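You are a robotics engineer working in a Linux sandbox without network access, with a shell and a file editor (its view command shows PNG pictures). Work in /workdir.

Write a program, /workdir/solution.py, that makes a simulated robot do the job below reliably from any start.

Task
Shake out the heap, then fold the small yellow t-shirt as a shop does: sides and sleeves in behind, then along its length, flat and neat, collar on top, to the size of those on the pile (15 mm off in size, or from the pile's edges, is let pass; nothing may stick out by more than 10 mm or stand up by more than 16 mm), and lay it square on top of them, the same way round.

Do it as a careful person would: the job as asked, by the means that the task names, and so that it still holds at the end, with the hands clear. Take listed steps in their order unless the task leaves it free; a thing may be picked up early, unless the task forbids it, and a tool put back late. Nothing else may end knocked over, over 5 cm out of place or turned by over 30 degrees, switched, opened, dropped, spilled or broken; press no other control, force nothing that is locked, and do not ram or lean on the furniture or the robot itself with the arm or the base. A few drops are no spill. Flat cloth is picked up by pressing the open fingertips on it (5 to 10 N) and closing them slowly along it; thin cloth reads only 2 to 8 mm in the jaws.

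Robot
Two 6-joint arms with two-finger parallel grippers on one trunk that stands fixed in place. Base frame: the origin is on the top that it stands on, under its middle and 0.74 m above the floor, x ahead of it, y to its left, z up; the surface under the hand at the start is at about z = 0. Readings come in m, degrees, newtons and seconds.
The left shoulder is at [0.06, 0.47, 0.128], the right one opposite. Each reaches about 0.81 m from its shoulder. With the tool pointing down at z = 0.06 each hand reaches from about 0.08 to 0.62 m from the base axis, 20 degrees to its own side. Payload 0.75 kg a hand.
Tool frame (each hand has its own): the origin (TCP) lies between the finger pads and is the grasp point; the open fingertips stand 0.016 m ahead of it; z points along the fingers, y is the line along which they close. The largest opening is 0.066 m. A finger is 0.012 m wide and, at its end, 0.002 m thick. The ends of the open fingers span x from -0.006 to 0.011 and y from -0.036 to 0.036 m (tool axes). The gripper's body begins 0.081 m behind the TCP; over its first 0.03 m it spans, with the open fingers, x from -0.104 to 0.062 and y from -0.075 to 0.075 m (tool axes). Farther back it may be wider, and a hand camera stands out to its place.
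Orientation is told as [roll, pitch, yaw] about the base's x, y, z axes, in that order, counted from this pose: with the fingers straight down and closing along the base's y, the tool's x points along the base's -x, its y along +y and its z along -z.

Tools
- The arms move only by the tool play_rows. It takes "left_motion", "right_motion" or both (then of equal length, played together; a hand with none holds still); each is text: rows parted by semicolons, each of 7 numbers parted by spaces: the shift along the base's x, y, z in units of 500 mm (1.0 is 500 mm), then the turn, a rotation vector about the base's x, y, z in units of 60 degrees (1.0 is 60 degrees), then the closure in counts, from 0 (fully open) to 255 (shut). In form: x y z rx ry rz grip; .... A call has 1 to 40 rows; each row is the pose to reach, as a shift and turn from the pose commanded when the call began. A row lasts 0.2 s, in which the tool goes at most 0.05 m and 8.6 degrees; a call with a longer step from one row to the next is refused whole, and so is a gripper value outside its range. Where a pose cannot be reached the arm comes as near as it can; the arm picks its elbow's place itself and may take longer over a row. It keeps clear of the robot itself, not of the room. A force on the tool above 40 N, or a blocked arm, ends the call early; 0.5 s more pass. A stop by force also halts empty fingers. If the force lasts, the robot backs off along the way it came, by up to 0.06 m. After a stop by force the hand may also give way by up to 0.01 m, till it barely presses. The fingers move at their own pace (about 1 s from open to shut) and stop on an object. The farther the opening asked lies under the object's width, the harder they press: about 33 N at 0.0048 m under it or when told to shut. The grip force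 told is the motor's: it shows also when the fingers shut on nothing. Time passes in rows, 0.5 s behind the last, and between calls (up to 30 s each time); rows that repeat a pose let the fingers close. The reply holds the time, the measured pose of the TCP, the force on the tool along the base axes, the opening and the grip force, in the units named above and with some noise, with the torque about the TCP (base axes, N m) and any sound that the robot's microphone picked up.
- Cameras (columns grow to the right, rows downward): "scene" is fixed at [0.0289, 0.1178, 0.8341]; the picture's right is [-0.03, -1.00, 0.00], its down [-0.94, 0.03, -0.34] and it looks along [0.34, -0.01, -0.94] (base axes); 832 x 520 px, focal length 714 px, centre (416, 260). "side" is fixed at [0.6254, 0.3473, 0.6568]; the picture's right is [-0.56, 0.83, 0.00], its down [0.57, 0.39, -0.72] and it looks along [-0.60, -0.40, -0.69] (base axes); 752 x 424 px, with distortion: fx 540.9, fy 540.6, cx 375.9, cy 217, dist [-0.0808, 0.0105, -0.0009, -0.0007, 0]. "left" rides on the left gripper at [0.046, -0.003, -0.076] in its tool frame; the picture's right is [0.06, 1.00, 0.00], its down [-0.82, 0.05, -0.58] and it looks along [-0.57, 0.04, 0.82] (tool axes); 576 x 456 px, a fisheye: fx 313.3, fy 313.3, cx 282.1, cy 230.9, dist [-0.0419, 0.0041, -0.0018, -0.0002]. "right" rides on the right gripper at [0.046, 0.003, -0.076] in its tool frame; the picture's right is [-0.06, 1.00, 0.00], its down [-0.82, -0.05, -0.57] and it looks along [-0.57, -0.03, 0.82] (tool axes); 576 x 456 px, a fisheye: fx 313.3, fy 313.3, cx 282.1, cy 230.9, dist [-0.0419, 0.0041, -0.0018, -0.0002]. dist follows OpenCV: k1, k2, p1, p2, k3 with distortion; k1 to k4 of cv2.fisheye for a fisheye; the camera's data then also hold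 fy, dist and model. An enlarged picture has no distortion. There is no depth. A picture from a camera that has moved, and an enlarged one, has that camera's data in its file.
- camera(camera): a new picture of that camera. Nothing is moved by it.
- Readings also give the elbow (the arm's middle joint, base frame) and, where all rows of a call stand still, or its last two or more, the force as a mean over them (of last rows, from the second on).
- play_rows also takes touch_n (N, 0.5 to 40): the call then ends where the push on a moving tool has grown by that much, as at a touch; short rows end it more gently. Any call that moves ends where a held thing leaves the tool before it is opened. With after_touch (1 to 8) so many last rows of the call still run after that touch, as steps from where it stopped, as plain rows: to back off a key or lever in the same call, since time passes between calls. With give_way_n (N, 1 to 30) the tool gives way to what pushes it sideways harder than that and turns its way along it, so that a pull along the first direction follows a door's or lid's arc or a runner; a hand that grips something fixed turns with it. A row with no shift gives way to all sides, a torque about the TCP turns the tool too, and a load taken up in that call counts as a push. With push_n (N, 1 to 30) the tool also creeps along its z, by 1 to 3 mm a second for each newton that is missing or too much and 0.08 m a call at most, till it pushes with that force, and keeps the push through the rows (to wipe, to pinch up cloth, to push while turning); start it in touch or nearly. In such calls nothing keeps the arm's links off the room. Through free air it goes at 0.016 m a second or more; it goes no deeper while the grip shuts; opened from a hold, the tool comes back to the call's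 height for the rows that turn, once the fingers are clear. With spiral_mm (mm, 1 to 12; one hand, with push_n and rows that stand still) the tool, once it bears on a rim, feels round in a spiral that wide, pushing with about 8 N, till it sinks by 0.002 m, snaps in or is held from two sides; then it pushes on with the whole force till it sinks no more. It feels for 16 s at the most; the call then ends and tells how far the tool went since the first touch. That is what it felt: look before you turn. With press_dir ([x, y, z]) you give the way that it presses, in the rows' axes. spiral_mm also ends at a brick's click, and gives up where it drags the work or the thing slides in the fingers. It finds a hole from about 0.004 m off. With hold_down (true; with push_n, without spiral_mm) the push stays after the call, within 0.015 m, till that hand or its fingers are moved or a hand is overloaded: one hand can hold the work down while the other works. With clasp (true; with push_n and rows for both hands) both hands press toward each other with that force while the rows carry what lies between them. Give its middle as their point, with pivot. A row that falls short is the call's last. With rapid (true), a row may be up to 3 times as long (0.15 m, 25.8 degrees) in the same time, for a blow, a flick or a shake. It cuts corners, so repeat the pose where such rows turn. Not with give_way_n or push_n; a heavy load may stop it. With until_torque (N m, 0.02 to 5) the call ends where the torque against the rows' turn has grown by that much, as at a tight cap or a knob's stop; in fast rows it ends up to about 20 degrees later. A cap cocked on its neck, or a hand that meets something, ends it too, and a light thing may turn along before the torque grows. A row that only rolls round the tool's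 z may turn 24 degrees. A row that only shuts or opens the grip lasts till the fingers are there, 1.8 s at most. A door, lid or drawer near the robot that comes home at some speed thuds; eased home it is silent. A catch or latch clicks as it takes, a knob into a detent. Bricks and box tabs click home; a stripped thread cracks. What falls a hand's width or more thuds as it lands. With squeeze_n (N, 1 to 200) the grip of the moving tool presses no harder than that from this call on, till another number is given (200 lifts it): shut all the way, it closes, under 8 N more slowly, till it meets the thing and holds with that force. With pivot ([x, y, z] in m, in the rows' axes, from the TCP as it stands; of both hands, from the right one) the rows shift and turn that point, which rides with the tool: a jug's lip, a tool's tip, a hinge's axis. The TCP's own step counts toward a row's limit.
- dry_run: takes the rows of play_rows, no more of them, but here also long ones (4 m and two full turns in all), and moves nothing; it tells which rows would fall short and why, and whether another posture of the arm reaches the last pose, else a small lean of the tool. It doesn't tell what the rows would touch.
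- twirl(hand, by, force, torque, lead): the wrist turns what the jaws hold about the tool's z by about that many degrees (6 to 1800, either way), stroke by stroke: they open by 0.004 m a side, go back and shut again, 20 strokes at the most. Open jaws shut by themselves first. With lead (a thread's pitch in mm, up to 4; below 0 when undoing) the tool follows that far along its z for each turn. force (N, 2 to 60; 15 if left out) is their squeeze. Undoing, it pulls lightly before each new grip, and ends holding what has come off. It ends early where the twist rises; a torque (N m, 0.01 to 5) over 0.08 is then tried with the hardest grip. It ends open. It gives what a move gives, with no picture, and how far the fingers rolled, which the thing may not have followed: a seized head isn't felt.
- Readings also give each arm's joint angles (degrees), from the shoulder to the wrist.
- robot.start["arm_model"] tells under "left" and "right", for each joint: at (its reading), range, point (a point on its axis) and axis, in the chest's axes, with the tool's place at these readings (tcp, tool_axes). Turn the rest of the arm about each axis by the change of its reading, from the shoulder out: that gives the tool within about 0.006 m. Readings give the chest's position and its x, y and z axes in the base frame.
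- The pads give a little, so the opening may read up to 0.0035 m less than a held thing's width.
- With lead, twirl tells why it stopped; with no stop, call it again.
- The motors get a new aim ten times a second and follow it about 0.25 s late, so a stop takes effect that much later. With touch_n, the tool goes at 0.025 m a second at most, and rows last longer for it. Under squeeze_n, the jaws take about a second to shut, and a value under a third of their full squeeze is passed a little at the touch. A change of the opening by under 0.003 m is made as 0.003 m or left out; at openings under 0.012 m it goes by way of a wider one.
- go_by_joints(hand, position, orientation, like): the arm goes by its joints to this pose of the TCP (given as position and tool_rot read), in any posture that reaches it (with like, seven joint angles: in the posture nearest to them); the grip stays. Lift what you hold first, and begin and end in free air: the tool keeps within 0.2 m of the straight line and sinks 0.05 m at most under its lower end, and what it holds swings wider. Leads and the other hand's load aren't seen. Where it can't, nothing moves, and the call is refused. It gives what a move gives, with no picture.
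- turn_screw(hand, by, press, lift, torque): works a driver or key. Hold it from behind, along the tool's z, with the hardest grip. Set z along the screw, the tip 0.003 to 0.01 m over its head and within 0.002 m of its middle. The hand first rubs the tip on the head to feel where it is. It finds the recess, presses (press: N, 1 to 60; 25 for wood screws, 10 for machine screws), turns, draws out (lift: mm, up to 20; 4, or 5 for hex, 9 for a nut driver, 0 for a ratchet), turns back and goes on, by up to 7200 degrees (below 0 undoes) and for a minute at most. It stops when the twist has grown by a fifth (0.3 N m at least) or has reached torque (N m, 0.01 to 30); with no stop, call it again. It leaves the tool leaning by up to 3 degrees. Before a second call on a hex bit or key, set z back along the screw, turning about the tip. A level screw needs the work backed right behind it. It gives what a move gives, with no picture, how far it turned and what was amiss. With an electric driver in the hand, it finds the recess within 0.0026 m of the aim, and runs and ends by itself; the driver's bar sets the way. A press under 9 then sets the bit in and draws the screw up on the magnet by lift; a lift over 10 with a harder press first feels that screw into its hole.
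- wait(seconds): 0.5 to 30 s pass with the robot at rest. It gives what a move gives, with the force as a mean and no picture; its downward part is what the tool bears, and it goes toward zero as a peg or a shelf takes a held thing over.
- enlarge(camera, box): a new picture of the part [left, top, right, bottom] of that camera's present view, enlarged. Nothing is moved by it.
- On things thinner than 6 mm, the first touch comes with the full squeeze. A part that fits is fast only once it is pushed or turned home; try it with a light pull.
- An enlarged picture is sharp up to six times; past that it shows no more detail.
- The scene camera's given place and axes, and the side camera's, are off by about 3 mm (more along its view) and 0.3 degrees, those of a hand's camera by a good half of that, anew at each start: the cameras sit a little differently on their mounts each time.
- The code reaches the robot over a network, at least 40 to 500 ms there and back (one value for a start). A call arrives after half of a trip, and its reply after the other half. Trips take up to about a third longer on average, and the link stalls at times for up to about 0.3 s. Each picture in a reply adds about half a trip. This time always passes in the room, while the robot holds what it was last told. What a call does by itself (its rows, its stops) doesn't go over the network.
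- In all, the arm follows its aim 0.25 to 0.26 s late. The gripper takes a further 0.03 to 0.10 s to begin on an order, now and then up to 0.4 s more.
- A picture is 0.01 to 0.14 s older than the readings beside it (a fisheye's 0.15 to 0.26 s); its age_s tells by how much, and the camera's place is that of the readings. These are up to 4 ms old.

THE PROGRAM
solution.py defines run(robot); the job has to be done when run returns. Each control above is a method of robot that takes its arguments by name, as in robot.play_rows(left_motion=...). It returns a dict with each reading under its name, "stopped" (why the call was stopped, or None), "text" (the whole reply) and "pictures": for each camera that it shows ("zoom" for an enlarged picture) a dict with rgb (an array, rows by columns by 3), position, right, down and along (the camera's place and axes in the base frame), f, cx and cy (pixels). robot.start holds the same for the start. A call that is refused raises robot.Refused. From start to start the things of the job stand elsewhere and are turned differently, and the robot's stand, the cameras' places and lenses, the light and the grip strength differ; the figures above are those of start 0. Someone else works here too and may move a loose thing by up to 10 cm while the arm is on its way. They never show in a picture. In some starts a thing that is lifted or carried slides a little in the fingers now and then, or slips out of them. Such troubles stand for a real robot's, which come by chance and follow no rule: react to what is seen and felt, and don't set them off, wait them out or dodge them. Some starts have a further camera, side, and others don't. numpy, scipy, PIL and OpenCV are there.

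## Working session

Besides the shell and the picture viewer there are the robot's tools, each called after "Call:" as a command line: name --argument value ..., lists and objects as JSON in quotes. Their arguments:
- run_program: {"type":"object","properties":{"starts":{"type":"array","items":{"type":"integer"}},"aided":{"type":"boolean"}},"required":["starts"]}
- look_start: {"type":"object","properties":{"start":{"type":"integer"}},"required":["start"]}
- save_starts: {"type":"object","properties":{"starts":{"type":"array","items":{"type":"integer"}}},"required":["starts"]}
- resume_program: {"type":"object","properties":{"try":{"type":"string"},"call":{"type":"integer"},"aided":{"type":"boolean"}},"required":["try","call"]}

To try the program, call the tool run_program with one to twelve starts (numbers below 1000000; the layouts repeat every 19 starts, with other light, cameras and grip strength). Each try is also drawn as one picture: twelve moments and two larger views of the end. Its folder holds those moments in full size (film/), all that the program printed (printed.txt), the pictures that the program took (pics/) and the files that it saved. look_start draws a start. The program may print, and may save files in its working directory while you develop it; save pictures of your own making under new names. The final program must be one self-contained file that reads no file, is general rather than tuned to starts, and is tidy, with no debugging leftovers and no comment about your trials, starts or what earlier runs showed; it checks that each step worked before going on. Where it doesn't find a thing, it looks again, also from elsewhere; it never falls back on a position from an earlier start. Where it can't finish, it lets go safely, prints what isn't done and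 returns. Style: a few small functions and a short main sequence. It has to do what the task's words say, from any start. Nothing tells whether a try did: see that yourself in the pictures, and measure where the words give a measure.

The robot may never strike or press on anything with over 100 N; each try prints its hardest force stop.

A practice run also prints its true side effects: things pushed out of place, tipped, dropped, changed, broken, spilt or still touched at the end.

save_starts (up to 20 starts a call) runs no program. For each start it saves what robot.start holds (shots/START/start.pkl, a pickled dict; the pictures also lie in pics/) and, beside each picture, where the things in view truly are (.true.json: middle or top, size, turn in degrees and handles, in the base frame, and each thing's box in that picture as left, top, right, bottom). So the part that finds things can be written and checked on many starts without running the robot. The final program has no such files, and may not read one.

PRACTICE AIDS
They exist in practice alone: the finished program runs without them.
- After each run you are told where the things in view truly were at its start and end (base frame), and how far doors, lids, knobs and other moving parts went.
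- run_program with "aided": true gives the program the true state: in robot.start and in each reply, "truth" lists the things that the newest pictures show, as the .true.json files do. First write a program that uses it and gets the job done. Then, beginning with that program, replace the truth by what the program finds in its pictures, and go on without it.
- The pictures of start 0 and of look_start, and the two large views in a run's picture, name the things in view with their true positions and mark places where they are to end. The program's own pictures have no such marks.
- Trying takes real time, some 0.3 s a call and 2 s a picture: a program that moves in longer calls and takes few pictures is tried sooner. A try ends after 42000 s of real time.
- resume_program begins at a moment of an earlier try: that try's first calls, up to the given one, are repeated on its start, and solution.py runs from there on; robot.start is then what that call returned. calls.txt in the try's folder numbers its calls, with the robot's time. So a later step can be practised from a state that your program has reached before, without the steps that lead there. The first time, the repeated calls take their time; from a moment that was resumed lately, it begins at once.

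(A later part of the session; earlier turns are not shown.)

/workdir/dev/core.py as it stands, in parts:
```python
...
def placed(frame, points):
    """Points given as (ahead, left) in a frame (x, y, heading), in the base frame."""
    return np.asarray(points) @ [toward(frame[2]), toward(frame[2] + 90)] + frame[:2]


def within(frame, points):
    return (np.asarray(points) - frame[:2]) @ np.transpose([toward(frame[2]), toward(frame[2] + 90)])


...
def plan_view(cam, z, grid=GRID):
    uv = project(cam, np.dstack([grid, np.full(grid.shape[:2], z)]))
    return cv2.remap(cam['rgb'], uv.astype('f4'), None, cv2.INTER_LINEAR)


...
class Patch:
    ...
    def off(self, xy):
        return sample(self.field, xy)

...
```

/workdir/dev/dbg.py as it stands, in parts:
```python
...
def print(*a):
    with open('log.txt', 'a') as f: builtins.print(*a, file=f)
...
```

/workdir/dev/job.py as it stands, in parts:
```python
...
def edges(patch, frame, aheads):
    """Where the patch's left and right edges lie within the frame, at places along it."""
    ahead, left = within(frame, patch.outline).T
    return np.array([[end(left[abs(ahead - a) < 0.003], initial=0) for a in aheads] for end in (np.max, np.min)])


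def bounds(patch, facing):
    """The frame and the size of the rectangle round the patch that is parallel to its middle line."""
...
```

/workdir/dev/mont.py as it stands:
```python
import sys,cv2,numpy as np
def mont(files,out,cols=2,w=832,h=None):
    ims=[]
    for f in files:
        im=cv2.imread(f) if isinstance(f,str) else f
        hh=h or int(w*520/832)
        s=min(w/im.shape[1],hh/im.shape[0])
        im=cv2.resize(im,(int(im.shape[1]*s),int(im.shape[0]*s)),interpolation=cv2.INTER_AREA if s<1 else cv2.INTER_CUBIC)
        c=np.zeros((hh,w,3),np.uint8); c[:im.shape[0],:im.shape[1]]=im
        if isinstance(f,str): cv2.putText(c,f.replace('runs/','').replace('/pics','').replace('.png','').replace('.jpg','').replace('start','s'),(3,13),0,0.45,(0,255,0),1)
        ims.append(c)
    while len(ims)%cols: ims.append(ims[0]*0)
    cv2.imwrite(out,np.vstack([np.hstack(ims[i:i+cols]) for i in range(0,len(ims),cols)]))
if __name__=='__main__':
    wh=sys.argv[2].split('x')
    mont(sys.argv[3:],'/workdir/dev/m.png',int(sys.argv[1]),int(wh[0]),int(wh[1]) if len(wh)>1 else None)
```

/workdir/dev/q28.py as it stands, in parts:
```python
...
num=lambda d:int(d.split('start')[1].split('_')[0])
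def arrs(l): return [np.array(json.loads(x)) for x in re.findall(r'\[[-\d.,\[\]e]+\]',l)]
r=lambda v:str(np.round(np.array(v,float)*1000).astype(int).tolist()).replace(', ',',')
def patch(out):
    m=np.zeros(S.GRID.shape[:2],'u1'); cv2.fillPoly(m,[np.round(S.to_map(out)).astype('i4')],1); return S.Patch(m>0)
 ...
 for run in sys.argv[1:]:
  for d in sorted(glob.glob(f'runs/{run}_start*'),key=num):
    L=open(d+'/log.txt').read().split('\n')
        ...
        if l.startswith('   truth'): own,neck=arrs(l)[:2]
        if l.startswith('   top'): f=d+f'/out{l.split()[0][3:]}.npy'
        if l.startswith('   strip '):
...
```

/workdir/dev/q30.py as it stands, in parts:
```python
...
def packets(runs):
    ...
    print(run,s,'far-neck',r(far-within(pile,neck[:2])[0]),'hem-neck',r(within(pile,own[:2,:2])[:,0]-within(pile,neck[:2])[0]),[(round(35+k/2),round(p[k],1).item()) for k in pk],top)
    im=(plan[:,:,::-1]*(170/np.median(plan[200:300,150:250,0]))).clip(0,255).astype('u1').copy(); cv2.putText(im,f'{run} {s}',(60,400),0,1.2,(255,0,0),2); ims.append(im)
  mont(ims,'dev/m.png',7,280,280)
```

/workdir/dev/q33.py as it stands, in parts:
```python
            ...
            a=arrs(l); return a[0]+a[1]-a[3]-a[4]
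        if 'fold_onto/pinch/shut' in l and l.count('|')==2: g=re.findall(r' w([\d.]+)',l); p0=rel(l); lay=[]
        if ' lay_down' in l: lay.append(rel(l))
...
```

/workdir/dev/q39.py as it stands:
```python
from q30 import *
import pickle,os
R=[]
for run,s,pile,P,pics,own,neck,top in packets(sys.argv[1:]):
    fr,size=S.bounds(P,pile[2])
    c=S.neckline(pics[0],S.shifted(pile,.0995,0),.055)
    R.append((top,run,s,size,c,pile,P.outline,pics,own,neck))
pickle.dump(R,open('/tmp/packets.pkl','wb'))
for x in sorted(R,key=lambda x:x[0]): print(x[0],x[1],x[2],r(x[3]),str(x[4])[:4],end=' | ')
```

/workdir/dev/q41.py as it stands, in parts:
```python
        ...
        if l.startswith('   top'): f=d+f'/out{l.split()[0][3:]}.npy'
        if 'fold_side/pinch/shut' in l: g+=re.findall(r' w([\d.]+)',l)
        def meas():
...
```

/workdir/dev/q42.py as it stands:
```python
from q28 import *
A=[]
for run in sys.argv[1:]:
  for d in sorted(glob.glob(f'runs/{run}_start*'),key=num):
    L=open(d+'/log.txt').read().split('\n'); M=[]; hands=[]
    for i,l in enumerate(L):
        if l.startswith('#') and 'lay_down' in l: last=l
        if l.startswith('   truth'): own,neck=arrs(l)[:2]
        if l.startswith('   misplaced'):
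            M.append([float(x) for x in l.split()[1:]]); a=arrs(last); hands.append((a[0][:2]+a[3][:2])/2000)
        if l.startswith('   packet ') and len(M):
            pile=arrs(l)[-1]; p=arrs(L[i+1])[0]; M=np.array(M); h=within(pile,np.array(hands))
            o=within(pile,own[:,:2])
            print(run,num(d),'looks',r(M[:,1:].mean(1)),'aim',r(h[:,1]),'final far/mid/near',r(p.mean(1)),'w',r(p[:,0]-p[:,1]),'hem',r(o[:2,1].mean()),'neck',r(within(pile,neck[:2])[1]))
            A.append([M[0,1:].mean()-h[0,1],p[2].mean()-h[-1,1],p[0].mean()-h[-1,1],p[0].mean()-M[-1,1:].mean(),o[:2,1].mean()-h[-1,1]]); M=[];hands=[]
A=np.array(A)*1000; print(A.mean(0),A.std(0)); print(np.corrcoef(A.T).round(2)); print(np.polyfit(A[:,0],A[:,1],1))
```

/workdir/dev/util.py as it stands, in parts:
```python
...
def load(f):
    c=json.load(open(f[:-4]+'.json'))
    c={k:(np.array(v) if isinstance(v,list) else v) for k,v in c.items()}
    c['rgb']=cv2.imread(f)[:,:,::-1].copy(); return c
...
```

View /workdir/dev/m.png

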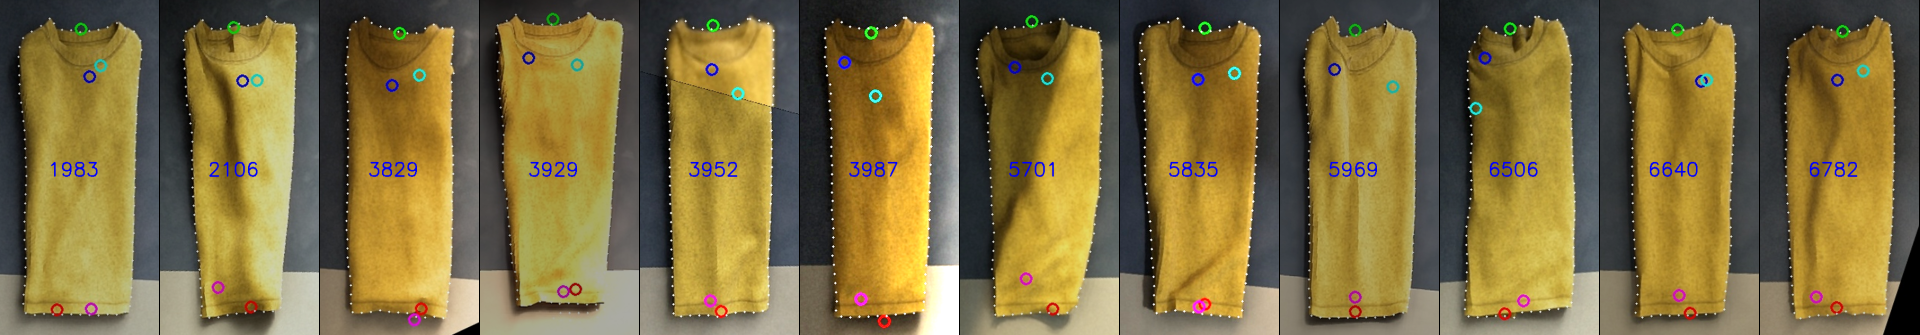

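```bash
cd /workdir; python3 dev/q30.py 031 028 | head -6; python3 dev/q42.py 031; grep -h "   check" runs/031_start*/log.txt
```

```text
031 1983 far-neck 8 hem-neck [-7,-31] [(66, 1.4)] 0.072
031 3829 far-neck 17 hem-neck [-15,-9] [(66, 7.4)] 0.072
031 3952 far-neck 14 hem-neck [-9,-18] [(73, 10.7)] 0.072
031 5969 far-neck 12 hem-neck [-14,-25] [(64, 3.7)] 0.07
031 6506 far-neck 13 hem-neck [11,-13] [(56, 1.9), (70, 2.7)] 0.077
031 6782 far-neck 12 hem-neck [-23,-25] [(50, 1.9), (66, 1.5)] 0.082
031 1983 looks [10,-4] aim [2,-1] final far/mid/near [4,-2,-1] w [189,182,153] hem -4 neck -16
031 3829 looks [-11,-2] aim [5,7] final far/mid/near [5,8,11] w [183,167,145] hem -50 neck 22
031 3952 looks [4,-7,-5] aim [4,2,5] final far/mid/near [-5,-4,1] w [173,158,140] hem -4 neck 11
031 5969 looks [5,-2] aim [3,0] final far/mid/near [3,-1,-6] w [177,167,158] hem 0 neck 1
031 6506 looks [-13,-4] aim [10,13] final far/mid/near [-1,2,9] w [174,170,150] hem -11 neck 28
031 6782 looks [1,-3,-3] aim [3,2,3] final far/mid/near [-1,-1,0] w [169,160,148] hem -12 neck -30
[ -5.28333256  -2.11073051  -3.86073051   4.         -17.872725  ] [10.73154057  3.09106852  6.78407678  2.38047614 19.39936757]
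[[ 1.   -0.04  0.73  0.01  0.74]
 [-0.04  1.    0.34  0.65 -0.61]
 [ 0.73  0.34  1.    0.64  0.3 ]
 [ 0.01  0.65  0.64  1.   -0.29]
 [ 0.74 -0.61  0.3  -0.29  1.  ]]
[-0.0117051  -2.17257243]
   check [0.013,0.014] [[0.003,0.008],[0.009,0.006]] 0.003 1.19
   check [0.003,0.015] [[-0.001,0.006],[0.007,0.006]] 0.004 -5.638
   check [0.009,-0.006] [[0.003,-0.008],[0.005,0.003]] 0.003 -2.526
   check [0.007,-0.004] [[0.003,0.001],[0.004,-0.004]] 0.004 3.909
   check [0.003,-0.002] [[-0.0,-0.003],[0.011,0.001]] 0.005 -6.172
   check [0.011,-0.01] [[0.003,-0.006],[0.009,-0.005]] 0.003 -1.246
```

View /workdir/dev/m.png

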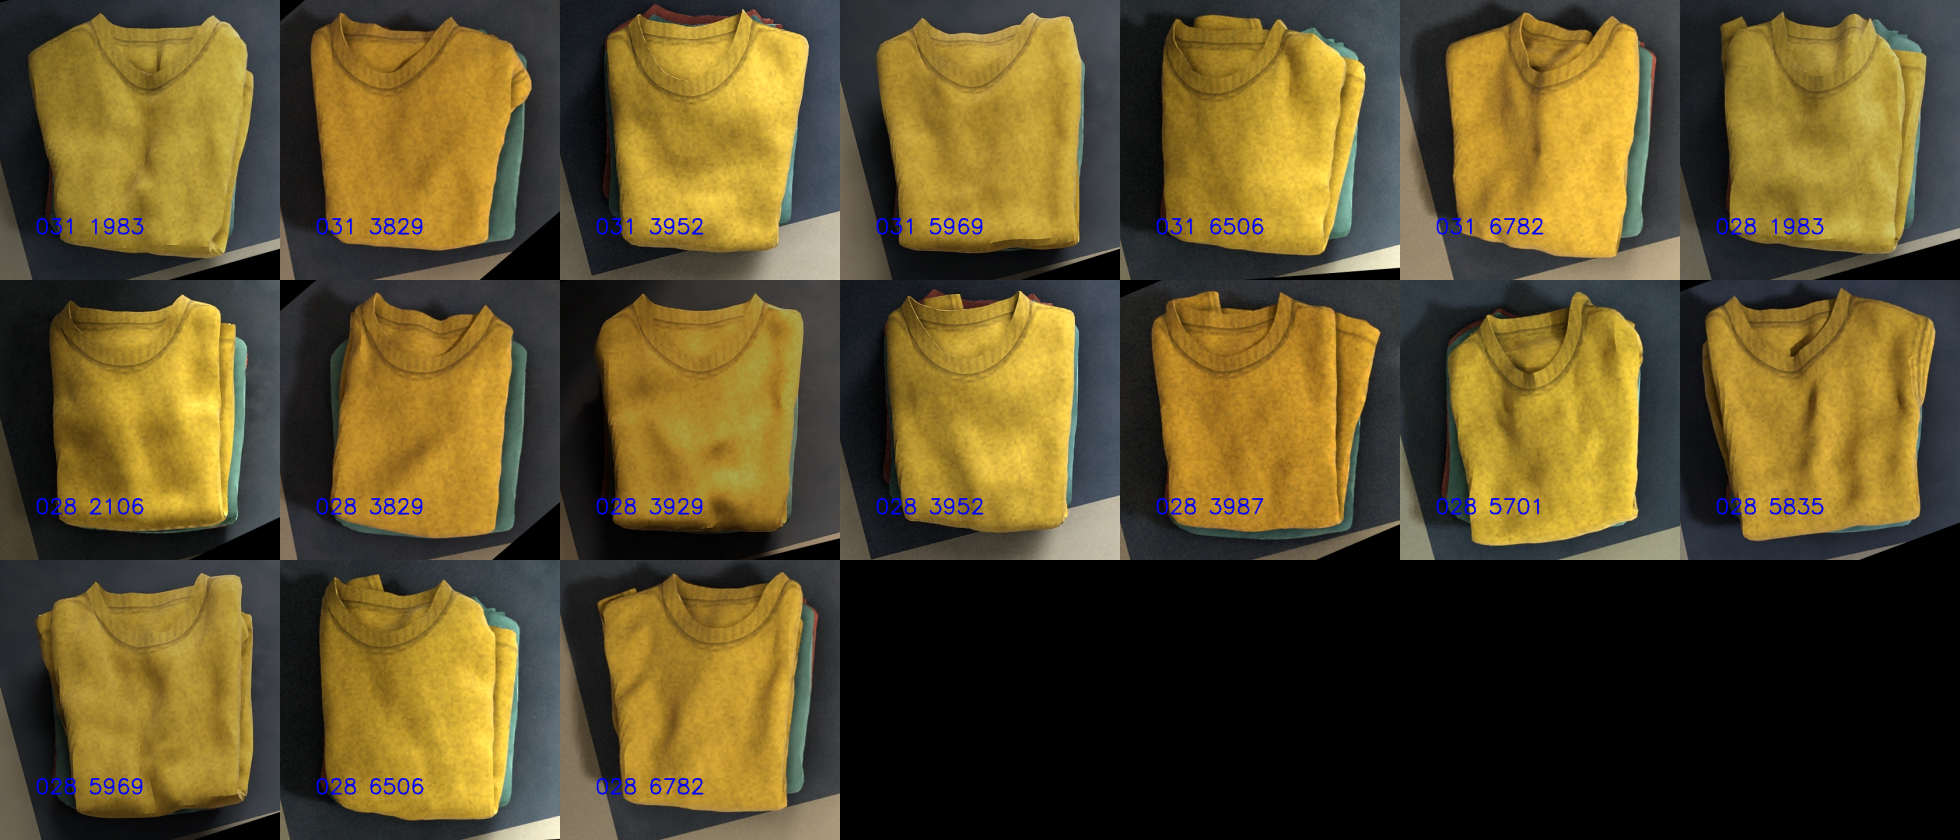

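```bash
cd /workdir; cat > dev/q43.py <<'E'
from q28 import *
import collections,pickle
R=collections.defaultdict(list)
for run in sys.argv[1:]:
  for d in sorted(glob.glob(f'runs/{run}_start*'),key=num):
    L=open(d+'/log.txt').read().split('\n'); si={}; se={}
    for i,l in enumerate(L):
        if l.startswith('   truth'): own,neck=arrs(l)[:2]
        if l.startswith('   top'): f=d+f'/out{l.split()[0][3:]}.npy'
        if l.startswith('   sighted'): si[l.split()[1]]=arrs(l)[0]
        if l.startswith('   settle'): se[l.split()[1]]=arrs(l)[1][0]
        if 'fold_onto/pinch/shut' in l: g=[float(x) for x in re.findall(r' w([\d.]+)',l)]; sh=arrs(l)
        if l.startswith('   strip1'):
            P=patch(np.load(f)); st,size=S.bounds(P,0); n0=within(st,neck[:2])[1]; h0=within(st,own[:2,:2])[:,1]; w0=np.ptp(S.edges(P,st,[.15,0,-.16]),axis=0)
        if l.startswith('   packet '):
            P=patch(np.load(f)); pile=arrs(l)[-1]; fr,size=S.bounds(P,pile[2]); n=within(fr,neck[:2])[1]; h=within(fr,own[:2,:2])
            dx=(sh[0][0]+sh[1][0]-sh[3][0]-sh[4][0]) if len(sh)>4 else 0
            R[num(d)].append((run,n0,n,n-n0,h[:,1].mean()-h0.mean(),h[0,0]-h[1,0],size[1],w0,g,dx,dict(si),dict(se),st[2]))
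for s,v in R.items():
    for x in v: print(s,x[0],'n0,n',r(x[1:3]),'dn,dh',r(x[3:5]),'skew',r(x[3]-x[4]),'W',r(x[6]),r(x[7]),x[8],'dx',x[9],'hd',round(x[12]),*([r(x[10]['left']-x[10]['right'])] if x[10] else []),np.round([x[11]['left'],x[11]['right']]).astype(int))
pickle.dump(dict(R),open('/tmp/skew.pkl','wb'))
E
python3 dev/q43.py 027 028 029 030 031
```

```text
1983 027 n0,n [-20,-40] dn,dh [-20,-12] skew -8 W 186 [155,159,156] [6.5, 7.0] dx 6 hd 2 [-6,13] [ 0 -1]
1983 028 n0,n [-8,-8] dn,dh [0,11] skew -11 W 179 [141,150,157] [6.6, 7.3] dx 4 hd 1 [-5,13] [-1 -1]
1983 029 n0,n [-23,-26] dn,dh [-3,-11] skew 8 W 153 [139,149,134] [6.0, 7.7] dx 5 hd 4 [-5,12] [ 1 -4]
1983 030 n0,n [-3,-13] dn,dh [-10,12] skew -23 W 198 [154,147,146] [6.3, 5.1] dx 7 hd 1 [-5,13] [ 0 -1]
1983 031 n0,n [-4,-17] dn,dh [-13,-1] skew -12 W 194 [162,149,146] [7.1, 8.2] dx 7 hd 0 [-5,12] [-2 -2]
2106 027 n0,n [13,9] dn,dh [-4,4] skew -8 W 191 [155,157,157] [6.5, 5.4] dx 14 hd -1 [-13,10] [-4  0]
2106 028 n0,n [8,13] dn,dh [5,-8] skew 12 W 162 [142,143,148] [6.1, 6.8] dx 8 hd 0 [-12,9] [-4  1]
2106 030 n0,n [10,12] dn,dh [2,-4] skew 7 W 194 [149,153,149] [5.8, 6.5] dx 8 hd 2 [-13,8] [-4  0]
3829 027 n0,n [13,3] dn,dh [-10,23] skew -33 W 185 [150,151,159] [6.4, 6.1] dx -6 hd -1 [3,10] [ 2 -1]
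3829 028 n0,n [6,-1] dn,dh [-7,5] skew -12 W 149 [132,142,157] [7.8, 5.2] dx 1 hd 2 [2,9] [ 3 -1]
3829 029 n0,n [1,4] dn,dh [3,6] skew -3 W 166 [151,144,148] [5.5, 6.4] dx 2 hd 1 [2,8] [ 3 -1]
3829 030 n0,n [-1,-8] dn,dh [-7,-7] skew 0 W 185 [145,155,148] [6.1, 6.1] dx 0 hd 4 [1,9] [ 2 -1]
3829 031 n0,n [3,25] dn,dh [22,-16] skew 38 W 195 [143,141,136] [6.7, 7.0] dx 1 hd 3 [2,9] [ 2 -1]
3929 027 n0,n [9,6] dn,dh [-3,-15] skew 12 W 181 [146,147,155] [7.2, 6.1] dx 8 hd 0 [-8,10] [1 0]
3929 028 n0,n [2,2] dn,dh [0,3] skew -3 W 181 [156,155,154] [6.5, 6.8] dx 7 hd 3 [-9,8] [ 1 -1]
3929 029 n0,n [0,-7] dn,dh [-7,0] skew -7 W 171 [162,148,123] [6.1, 5.7] dx 3 hd 4 [-7,8] [0 0]
3929 030 n0,n [8,57] dn,dh [49,24] skew 24 W 219 [140,166,143] [6.8, 6.1] dx 1 hd 1 [-7,8] [1 0]
3987 027 n0,n [7,20] dn,dh [13,-12] skew 24 W 198 [152,154,151] [6.5, 6.1] dx 19 hd 0 [-12,10] [-4  1]
3987 028 n0,n [10,30] dn,dh [20,-14] skew 34 W 198 [149,149,145] [7.3, 5.7] dx 6 hd 0 [-12,10] [-4  2]
3987 030 n0,n [14,18] dn,dh [5,-20] skew 24 W 216 [157,165,159] [6.9, 4.4] dx 4 hd 4 [-13,9] [-4  0]
5701 027 n0,n [-4,-3] dn,dh [0,-2] skew 3 W 203 [172,166,156] [5.7, 7.2] dx 13 hd -1 [-12,6] [-2  3]
5701 028 n0,n [-8,-2] dn,dh [6,-10] skew 16 W 171 [145,143,136] [6.9, 8.1] dx 11 hd 2 [-11,7] [0 3]
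5701 029 n0,n [6,9] dn,dh [3,23] skew -20 W 203 [166,150,153] [7.2, 6.3] dx 7 hd 3 [-12,5] [-2  3]
5701 030 n0,n [-4,9] dn,dh [13,-19] skew 32 W 190 [163,147,147] [6.3, 6.0] dx 9 hd 3 [-11,6] [-2  4]
5835 027 n0,n [15,37] dn,dh [22,1] skew 21 W 201 [165,163,150] [6.6, 7.7] dx 11 hd 0 [-12,7] [1 3]
5835 028 n0,n [11,24] dn,dh [13,10] skew 3 W 201 [155,152,156] [6.5, 3.7] dx 8 hd -1 [-12,7] [1 3]
5835 030 n0,n [10,33] dn,dh [23,-4] skew 27 W 210 [161,168,160] [6.5, 5.1] dx 2 hd 4 [-11,6] [2 3]
5969 027 n0,n [-13,-9] dn,dh [4,10] skew -5 W 190 [158,150,144] [5.8, 6.1] dx 11 hd 2 [-9,8] [-2 -3]
5969 028 n0,n [-1,-10] dn,dh [-9,13] skew -22 W 186 [139,147,158] [6.5, 6.5] dx 9 hd 0 [-9,7] [-2 -1]
5969 029 n0,n [2,-4] dn,dh [-6,0] skew -6 W 195 [167,159,146] [6.1, 6.5] dx 5 hd 3 [-10,7] [-2 -2]
5969 030 n0,n [-14,-19] dn,dh [-5,-1] skew -4 W 180 [157,151,154] [6.5, 6.5] dx 7 hd 1 [-9,7] [-1 -2]
5969 031 n0,n [-1,-3] dn,dh [-2,-7] skew 5 W 176 [163,150,138] [6.5, 6.1] dx 5 hd 6 [-9,6] [-2 -2]
6506 027 n0,n [21,23] dn,dh [2,-4] skew 6 W 172 [152,150,170] [7.1, 5.1] dx 8 hd -1 [41,48] [ 0 -1]
6506 028 n0,n [21,30] dn,dh [9,1] skew 8 W 174 [143,148,165] [6.5, 6.1] dx 8 hd -2 [-9,14] [ 1 -2]
6506 029 n0,n [9,7] dn,dh [-3,-5] skew 2 W 185 [164,159,149] [5.8, 6.5] dx 8 hd 1 [-10,13] [ 1 -2]
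6506 030 n0,n [-2,-7] dn,dh [-5,1] skew -6 W 186 [151,151,151] [5.8, 6.8] dx 6 hd 3 [-11,11] [ 1 -3]
6506 031 n0,n [10,34] dn,dh [24,-12] skew 36 W 178 [136,140,154] [5.8, 7.5] dx 9 hd -4 [-7,15] [ 0 -3]
6782 027 n0,n [-16,-30] dn,dh [-14,33] skew -47 W 192 [154,145,147] [6.2, 6.2] dx -6 hd 0 [7,6] [ 2 -2]
6782 028 n0,n [-8,-21] dn,dh [-13,11] skew -24 W 179 [147,146,145] [6.6, 6.2] dx 2 hd 2 [6,5] [ 1 -2]
6782 030 n0,n [-6,6] dn,dh [11,0] skew 11 W 194 [166,146,133] [4.3, 8.2] dx 8 hd -2 [7,5] [ 3 -3]
6782 031 n0,n [-8,-29] dn,dh [-21,-30] skew 9 W 170 [149,142,126] [5.5, 7.0] dx 5 hd 0 [6,5] [ 3 -2]
7042 027 n0,n [-18,-45] dn,dh [-27,24] skew -51 W 222 [170,158,160] [6.7, 5.5] dx -5 hd -5 [12,7] [1 0]
3952 028 n0,n [18,16] dn,dh [-2,-4] skew 2 W 164 [144,146,154] [5.8, 6.7] dx 6 hd -1 [2,10] [2 1]
3952 029 n0,n [7,11] dn,dh [4,3] skew 1 W 176 [142,142,148] [7.7, 6.1] dx 7 hd 1 [2,9] [2 0]
3952 030 n0,n [1,10] dn,dh [9,2] skew 7 W 166 [144,142,143] [6.5, 6.8] dx 6 hd 2 [2,9] [1 0]
3952 031 n0,n [7,18] dn,dh [10,-3] skew 13 W 174 [147,137,132] [5.8, 5.8] dx 8 hd 0 [3,9] [1 0]
6640 030 n0,n [1,12] dn,dh [11,-1] skew 12 W 198 [174,160,155] [6.2, 4.9] dx 7 hd 2 [-2,8] [0 1]
```

```bash
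cd /workdir; python3 dev/q39.py 027 028 029 030 031 >/dev/null; cat > dev/q44.py <<'E'
from q30 import *
import pickle
R=pickle.load(open('/tmp/packets.pkl','rb')); ims=[]
for top,run,s,size,c,pile,out,pics,own,neck in R:
    P=patch(out); fr,size=S.bounds(P,pile[2]); q=within(fr,P.outline)
    if not .163<size[1]<.197: continue
    e=S.edges(P,fr,np.linspace(-.075,.06,28)); so=max(q[:,1].max()-np.median(e[0]),np.median(e[1])-q[:,1].min())
    g=np.dstack(np.mgrid[.12:-.12:-.0005,.12:-.12:-.0005]); G=placed(fr,g)
    plan=S.plan_view(pics[0],.052,G); lg=np.log(plan[...,1]+10.)
    d=ndimage.gaussian_filter(lg,(8,1.5),order=(0,2)); depth=-P.off(G)
    d/=np.median(abs(d[depth>.012])); zone=(depth>.012)&(g[...,0]<.02+.035*(depth<.025))
    v=(d*zone).max()
    im=(plan[:,:,::-1]*(170/np.median(plan[200:300,150:250,0]))).clip(0,255).astype('u1').copy(); im[(d*zone)>9]=(0,0,255)
    for k,t in enumerate([f'{run} {s}',f'{size[0]*1000:.0f}x{size[1]*1000:.0f}/{np.median(np.ptp(e,axis=0))*1000:.0f}',f'so{so*1000:.0f} l{v:.0f} c{c or 0:.0f} t{top*1000:.0f}']): cv2.putText(im,t,(70,300+45*k),0,1.2,(255,0,0),2)
    ims.append(im)
mont(ims,'dev/m.png',8,245,245)
E
python3 dev/q44.py
```

```text
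(no output)
```

View /workdir/dev/m.png

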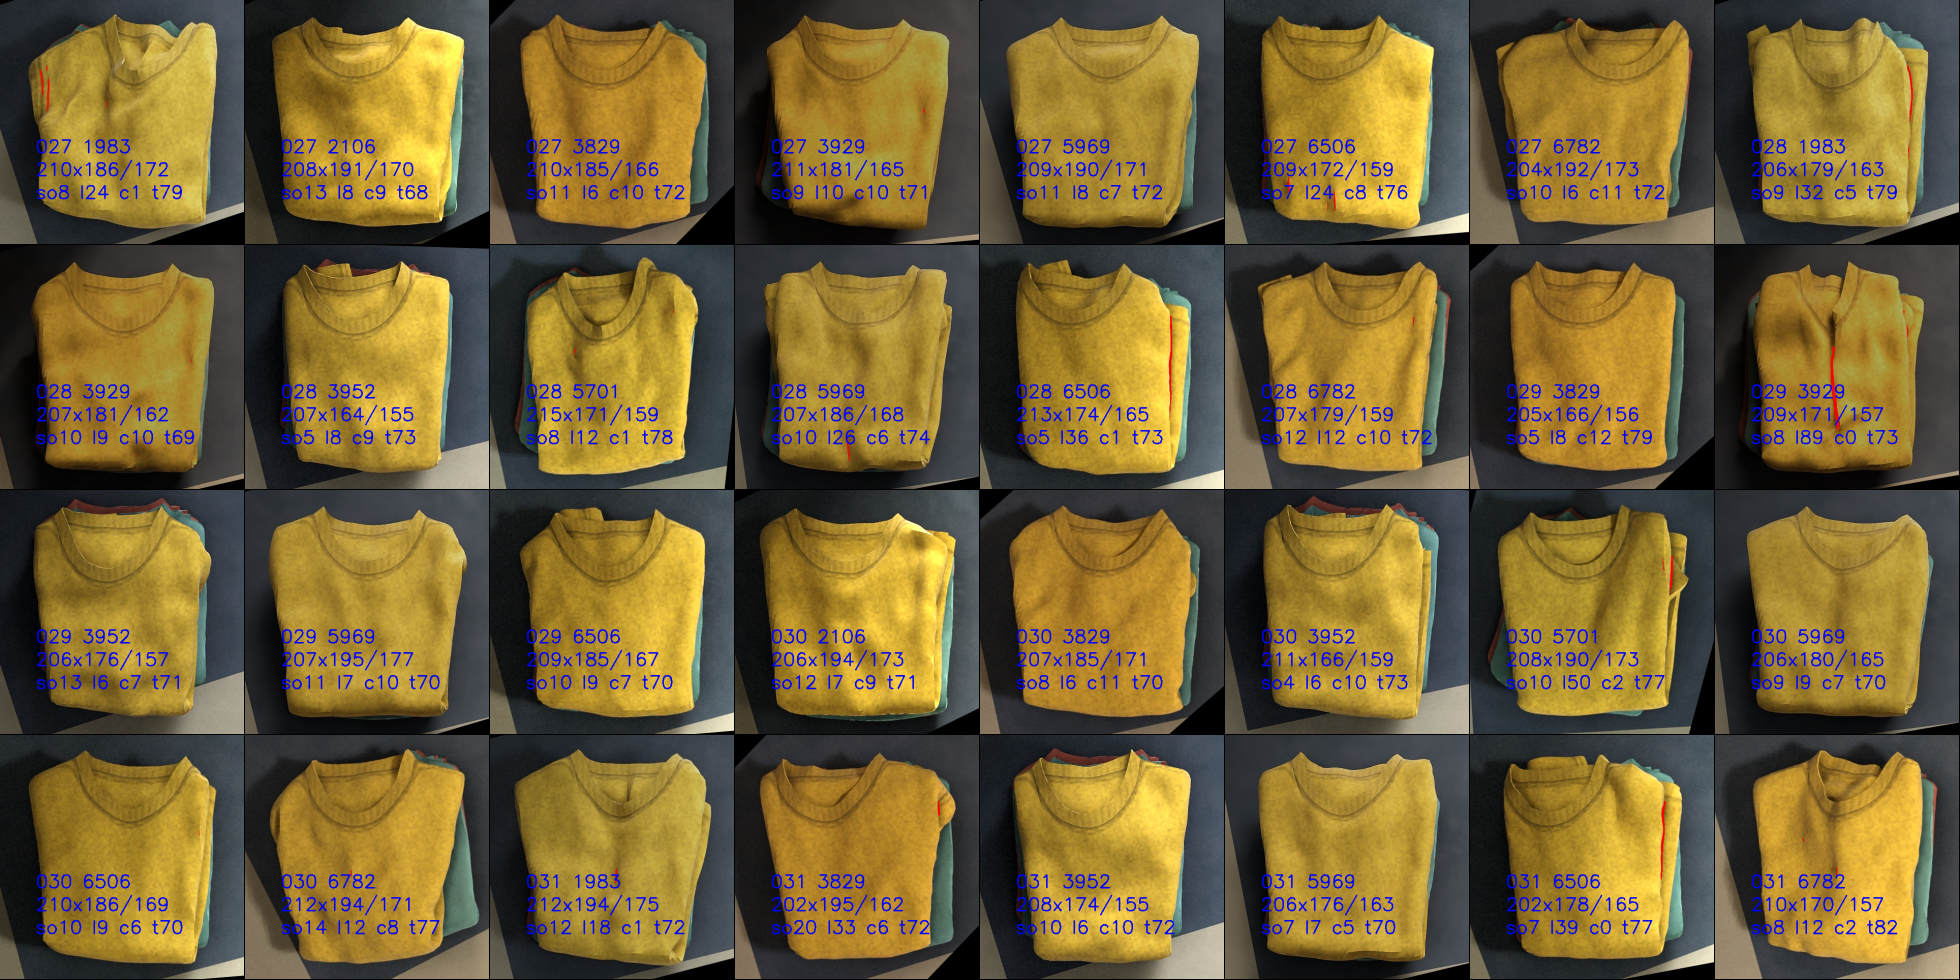

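```bash
cd /workdir; cat > /tmp/a.py <<'E'
import sys; sys.path.insert(0,'dev')
from q28 import *
import collections
R=collections.defaultdict(list); slips=[]
for d in sorted(glob.glob('runs/0[23]*_start*')):
    try: L=open(d+'/log.txt').read().split('\n')
    except: continue
    p=[l for l in L if l.startswith('   truepile')]
    if p: R[num(d)%19].append(arrs(p[0])[0])
    slips+=[(d[5:],l[:70]) for l in L if l and l[0] not in '# ' and ('slip' in l or 'left the' in l)]
for k in sorted(R): print(k,len(R[k]),np.round(np.median(R[k],0),3),np.ptp(R[k],axis=0).round(3))
print(len(slips)); print(slips[-12:])
E
python3 /tmp/a.py; grep -il "someone\|was moved" runs/*/printed.txt runs/*/calls.txt runs/*/log.txt 2>/dev/null | head
```

```text
0 12 [  0.339   0.412 -35.   ] [0. 0. 0.]
1 6 [  0.355   0.475 -24.   ] [0. 0. 0.]
2 4 [  0.373   0.451 -13.   ] [0. 0. 0.]
3 6 [  0.324   0.409 -15.   ] [0. 0. 0.]
4 1 [ 0.398  0.423 26.   ] [0. 0. 0.]
5 1 [ 0.328  0.386 25.   ] [0. 0. 0.]
6 3 [  0.3     0.453 -13.   ] [0. 0. 1.]
7 9 [  0.415   0.385 -14.   ] [0. 0. 0.]
8 6 [0.417 0.479 1.   ] [0. 0. 0.]
9 2 [ 0.323  0.438 11.   ] [0. 0. 0.]
10 10 [ 0.396  0.43  30.   ] [0. 0. 0.]
11 5 [  0.332   0.452 -11.   ] [0. 0. 0.]
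12 2 [ 0.322  0.454 -5.   ] [0. 0. 0.]
13 2 [  0.416   0.441 -32.   ] [0. 0. 0.]
14 3 [  0.318   0.465 -12.   ] [0. 0. 0.]
15 8 [  0.385   0.462 -15.   ] [0. 0. 0.]
16 13 [  0.434   0.466 -24.   ] [0.    0.001 0.   ]
17 5 [ 0.347  0.374 23.   ] [0. 0. 0.]
18 5 [  0.339   0.39  -15.   ] [0. 0. 0.]
3
[('021_start3952', 'Taking a new hold: stopped in row 7 (left hand): the held thing left t'), ('028_start3952', 'Taking a new hold: the cloth slipped from the fingers.'), ('030_start3952', 'Taking a new hold: stopped in row 8 (left hand): the held thing left t')]
```

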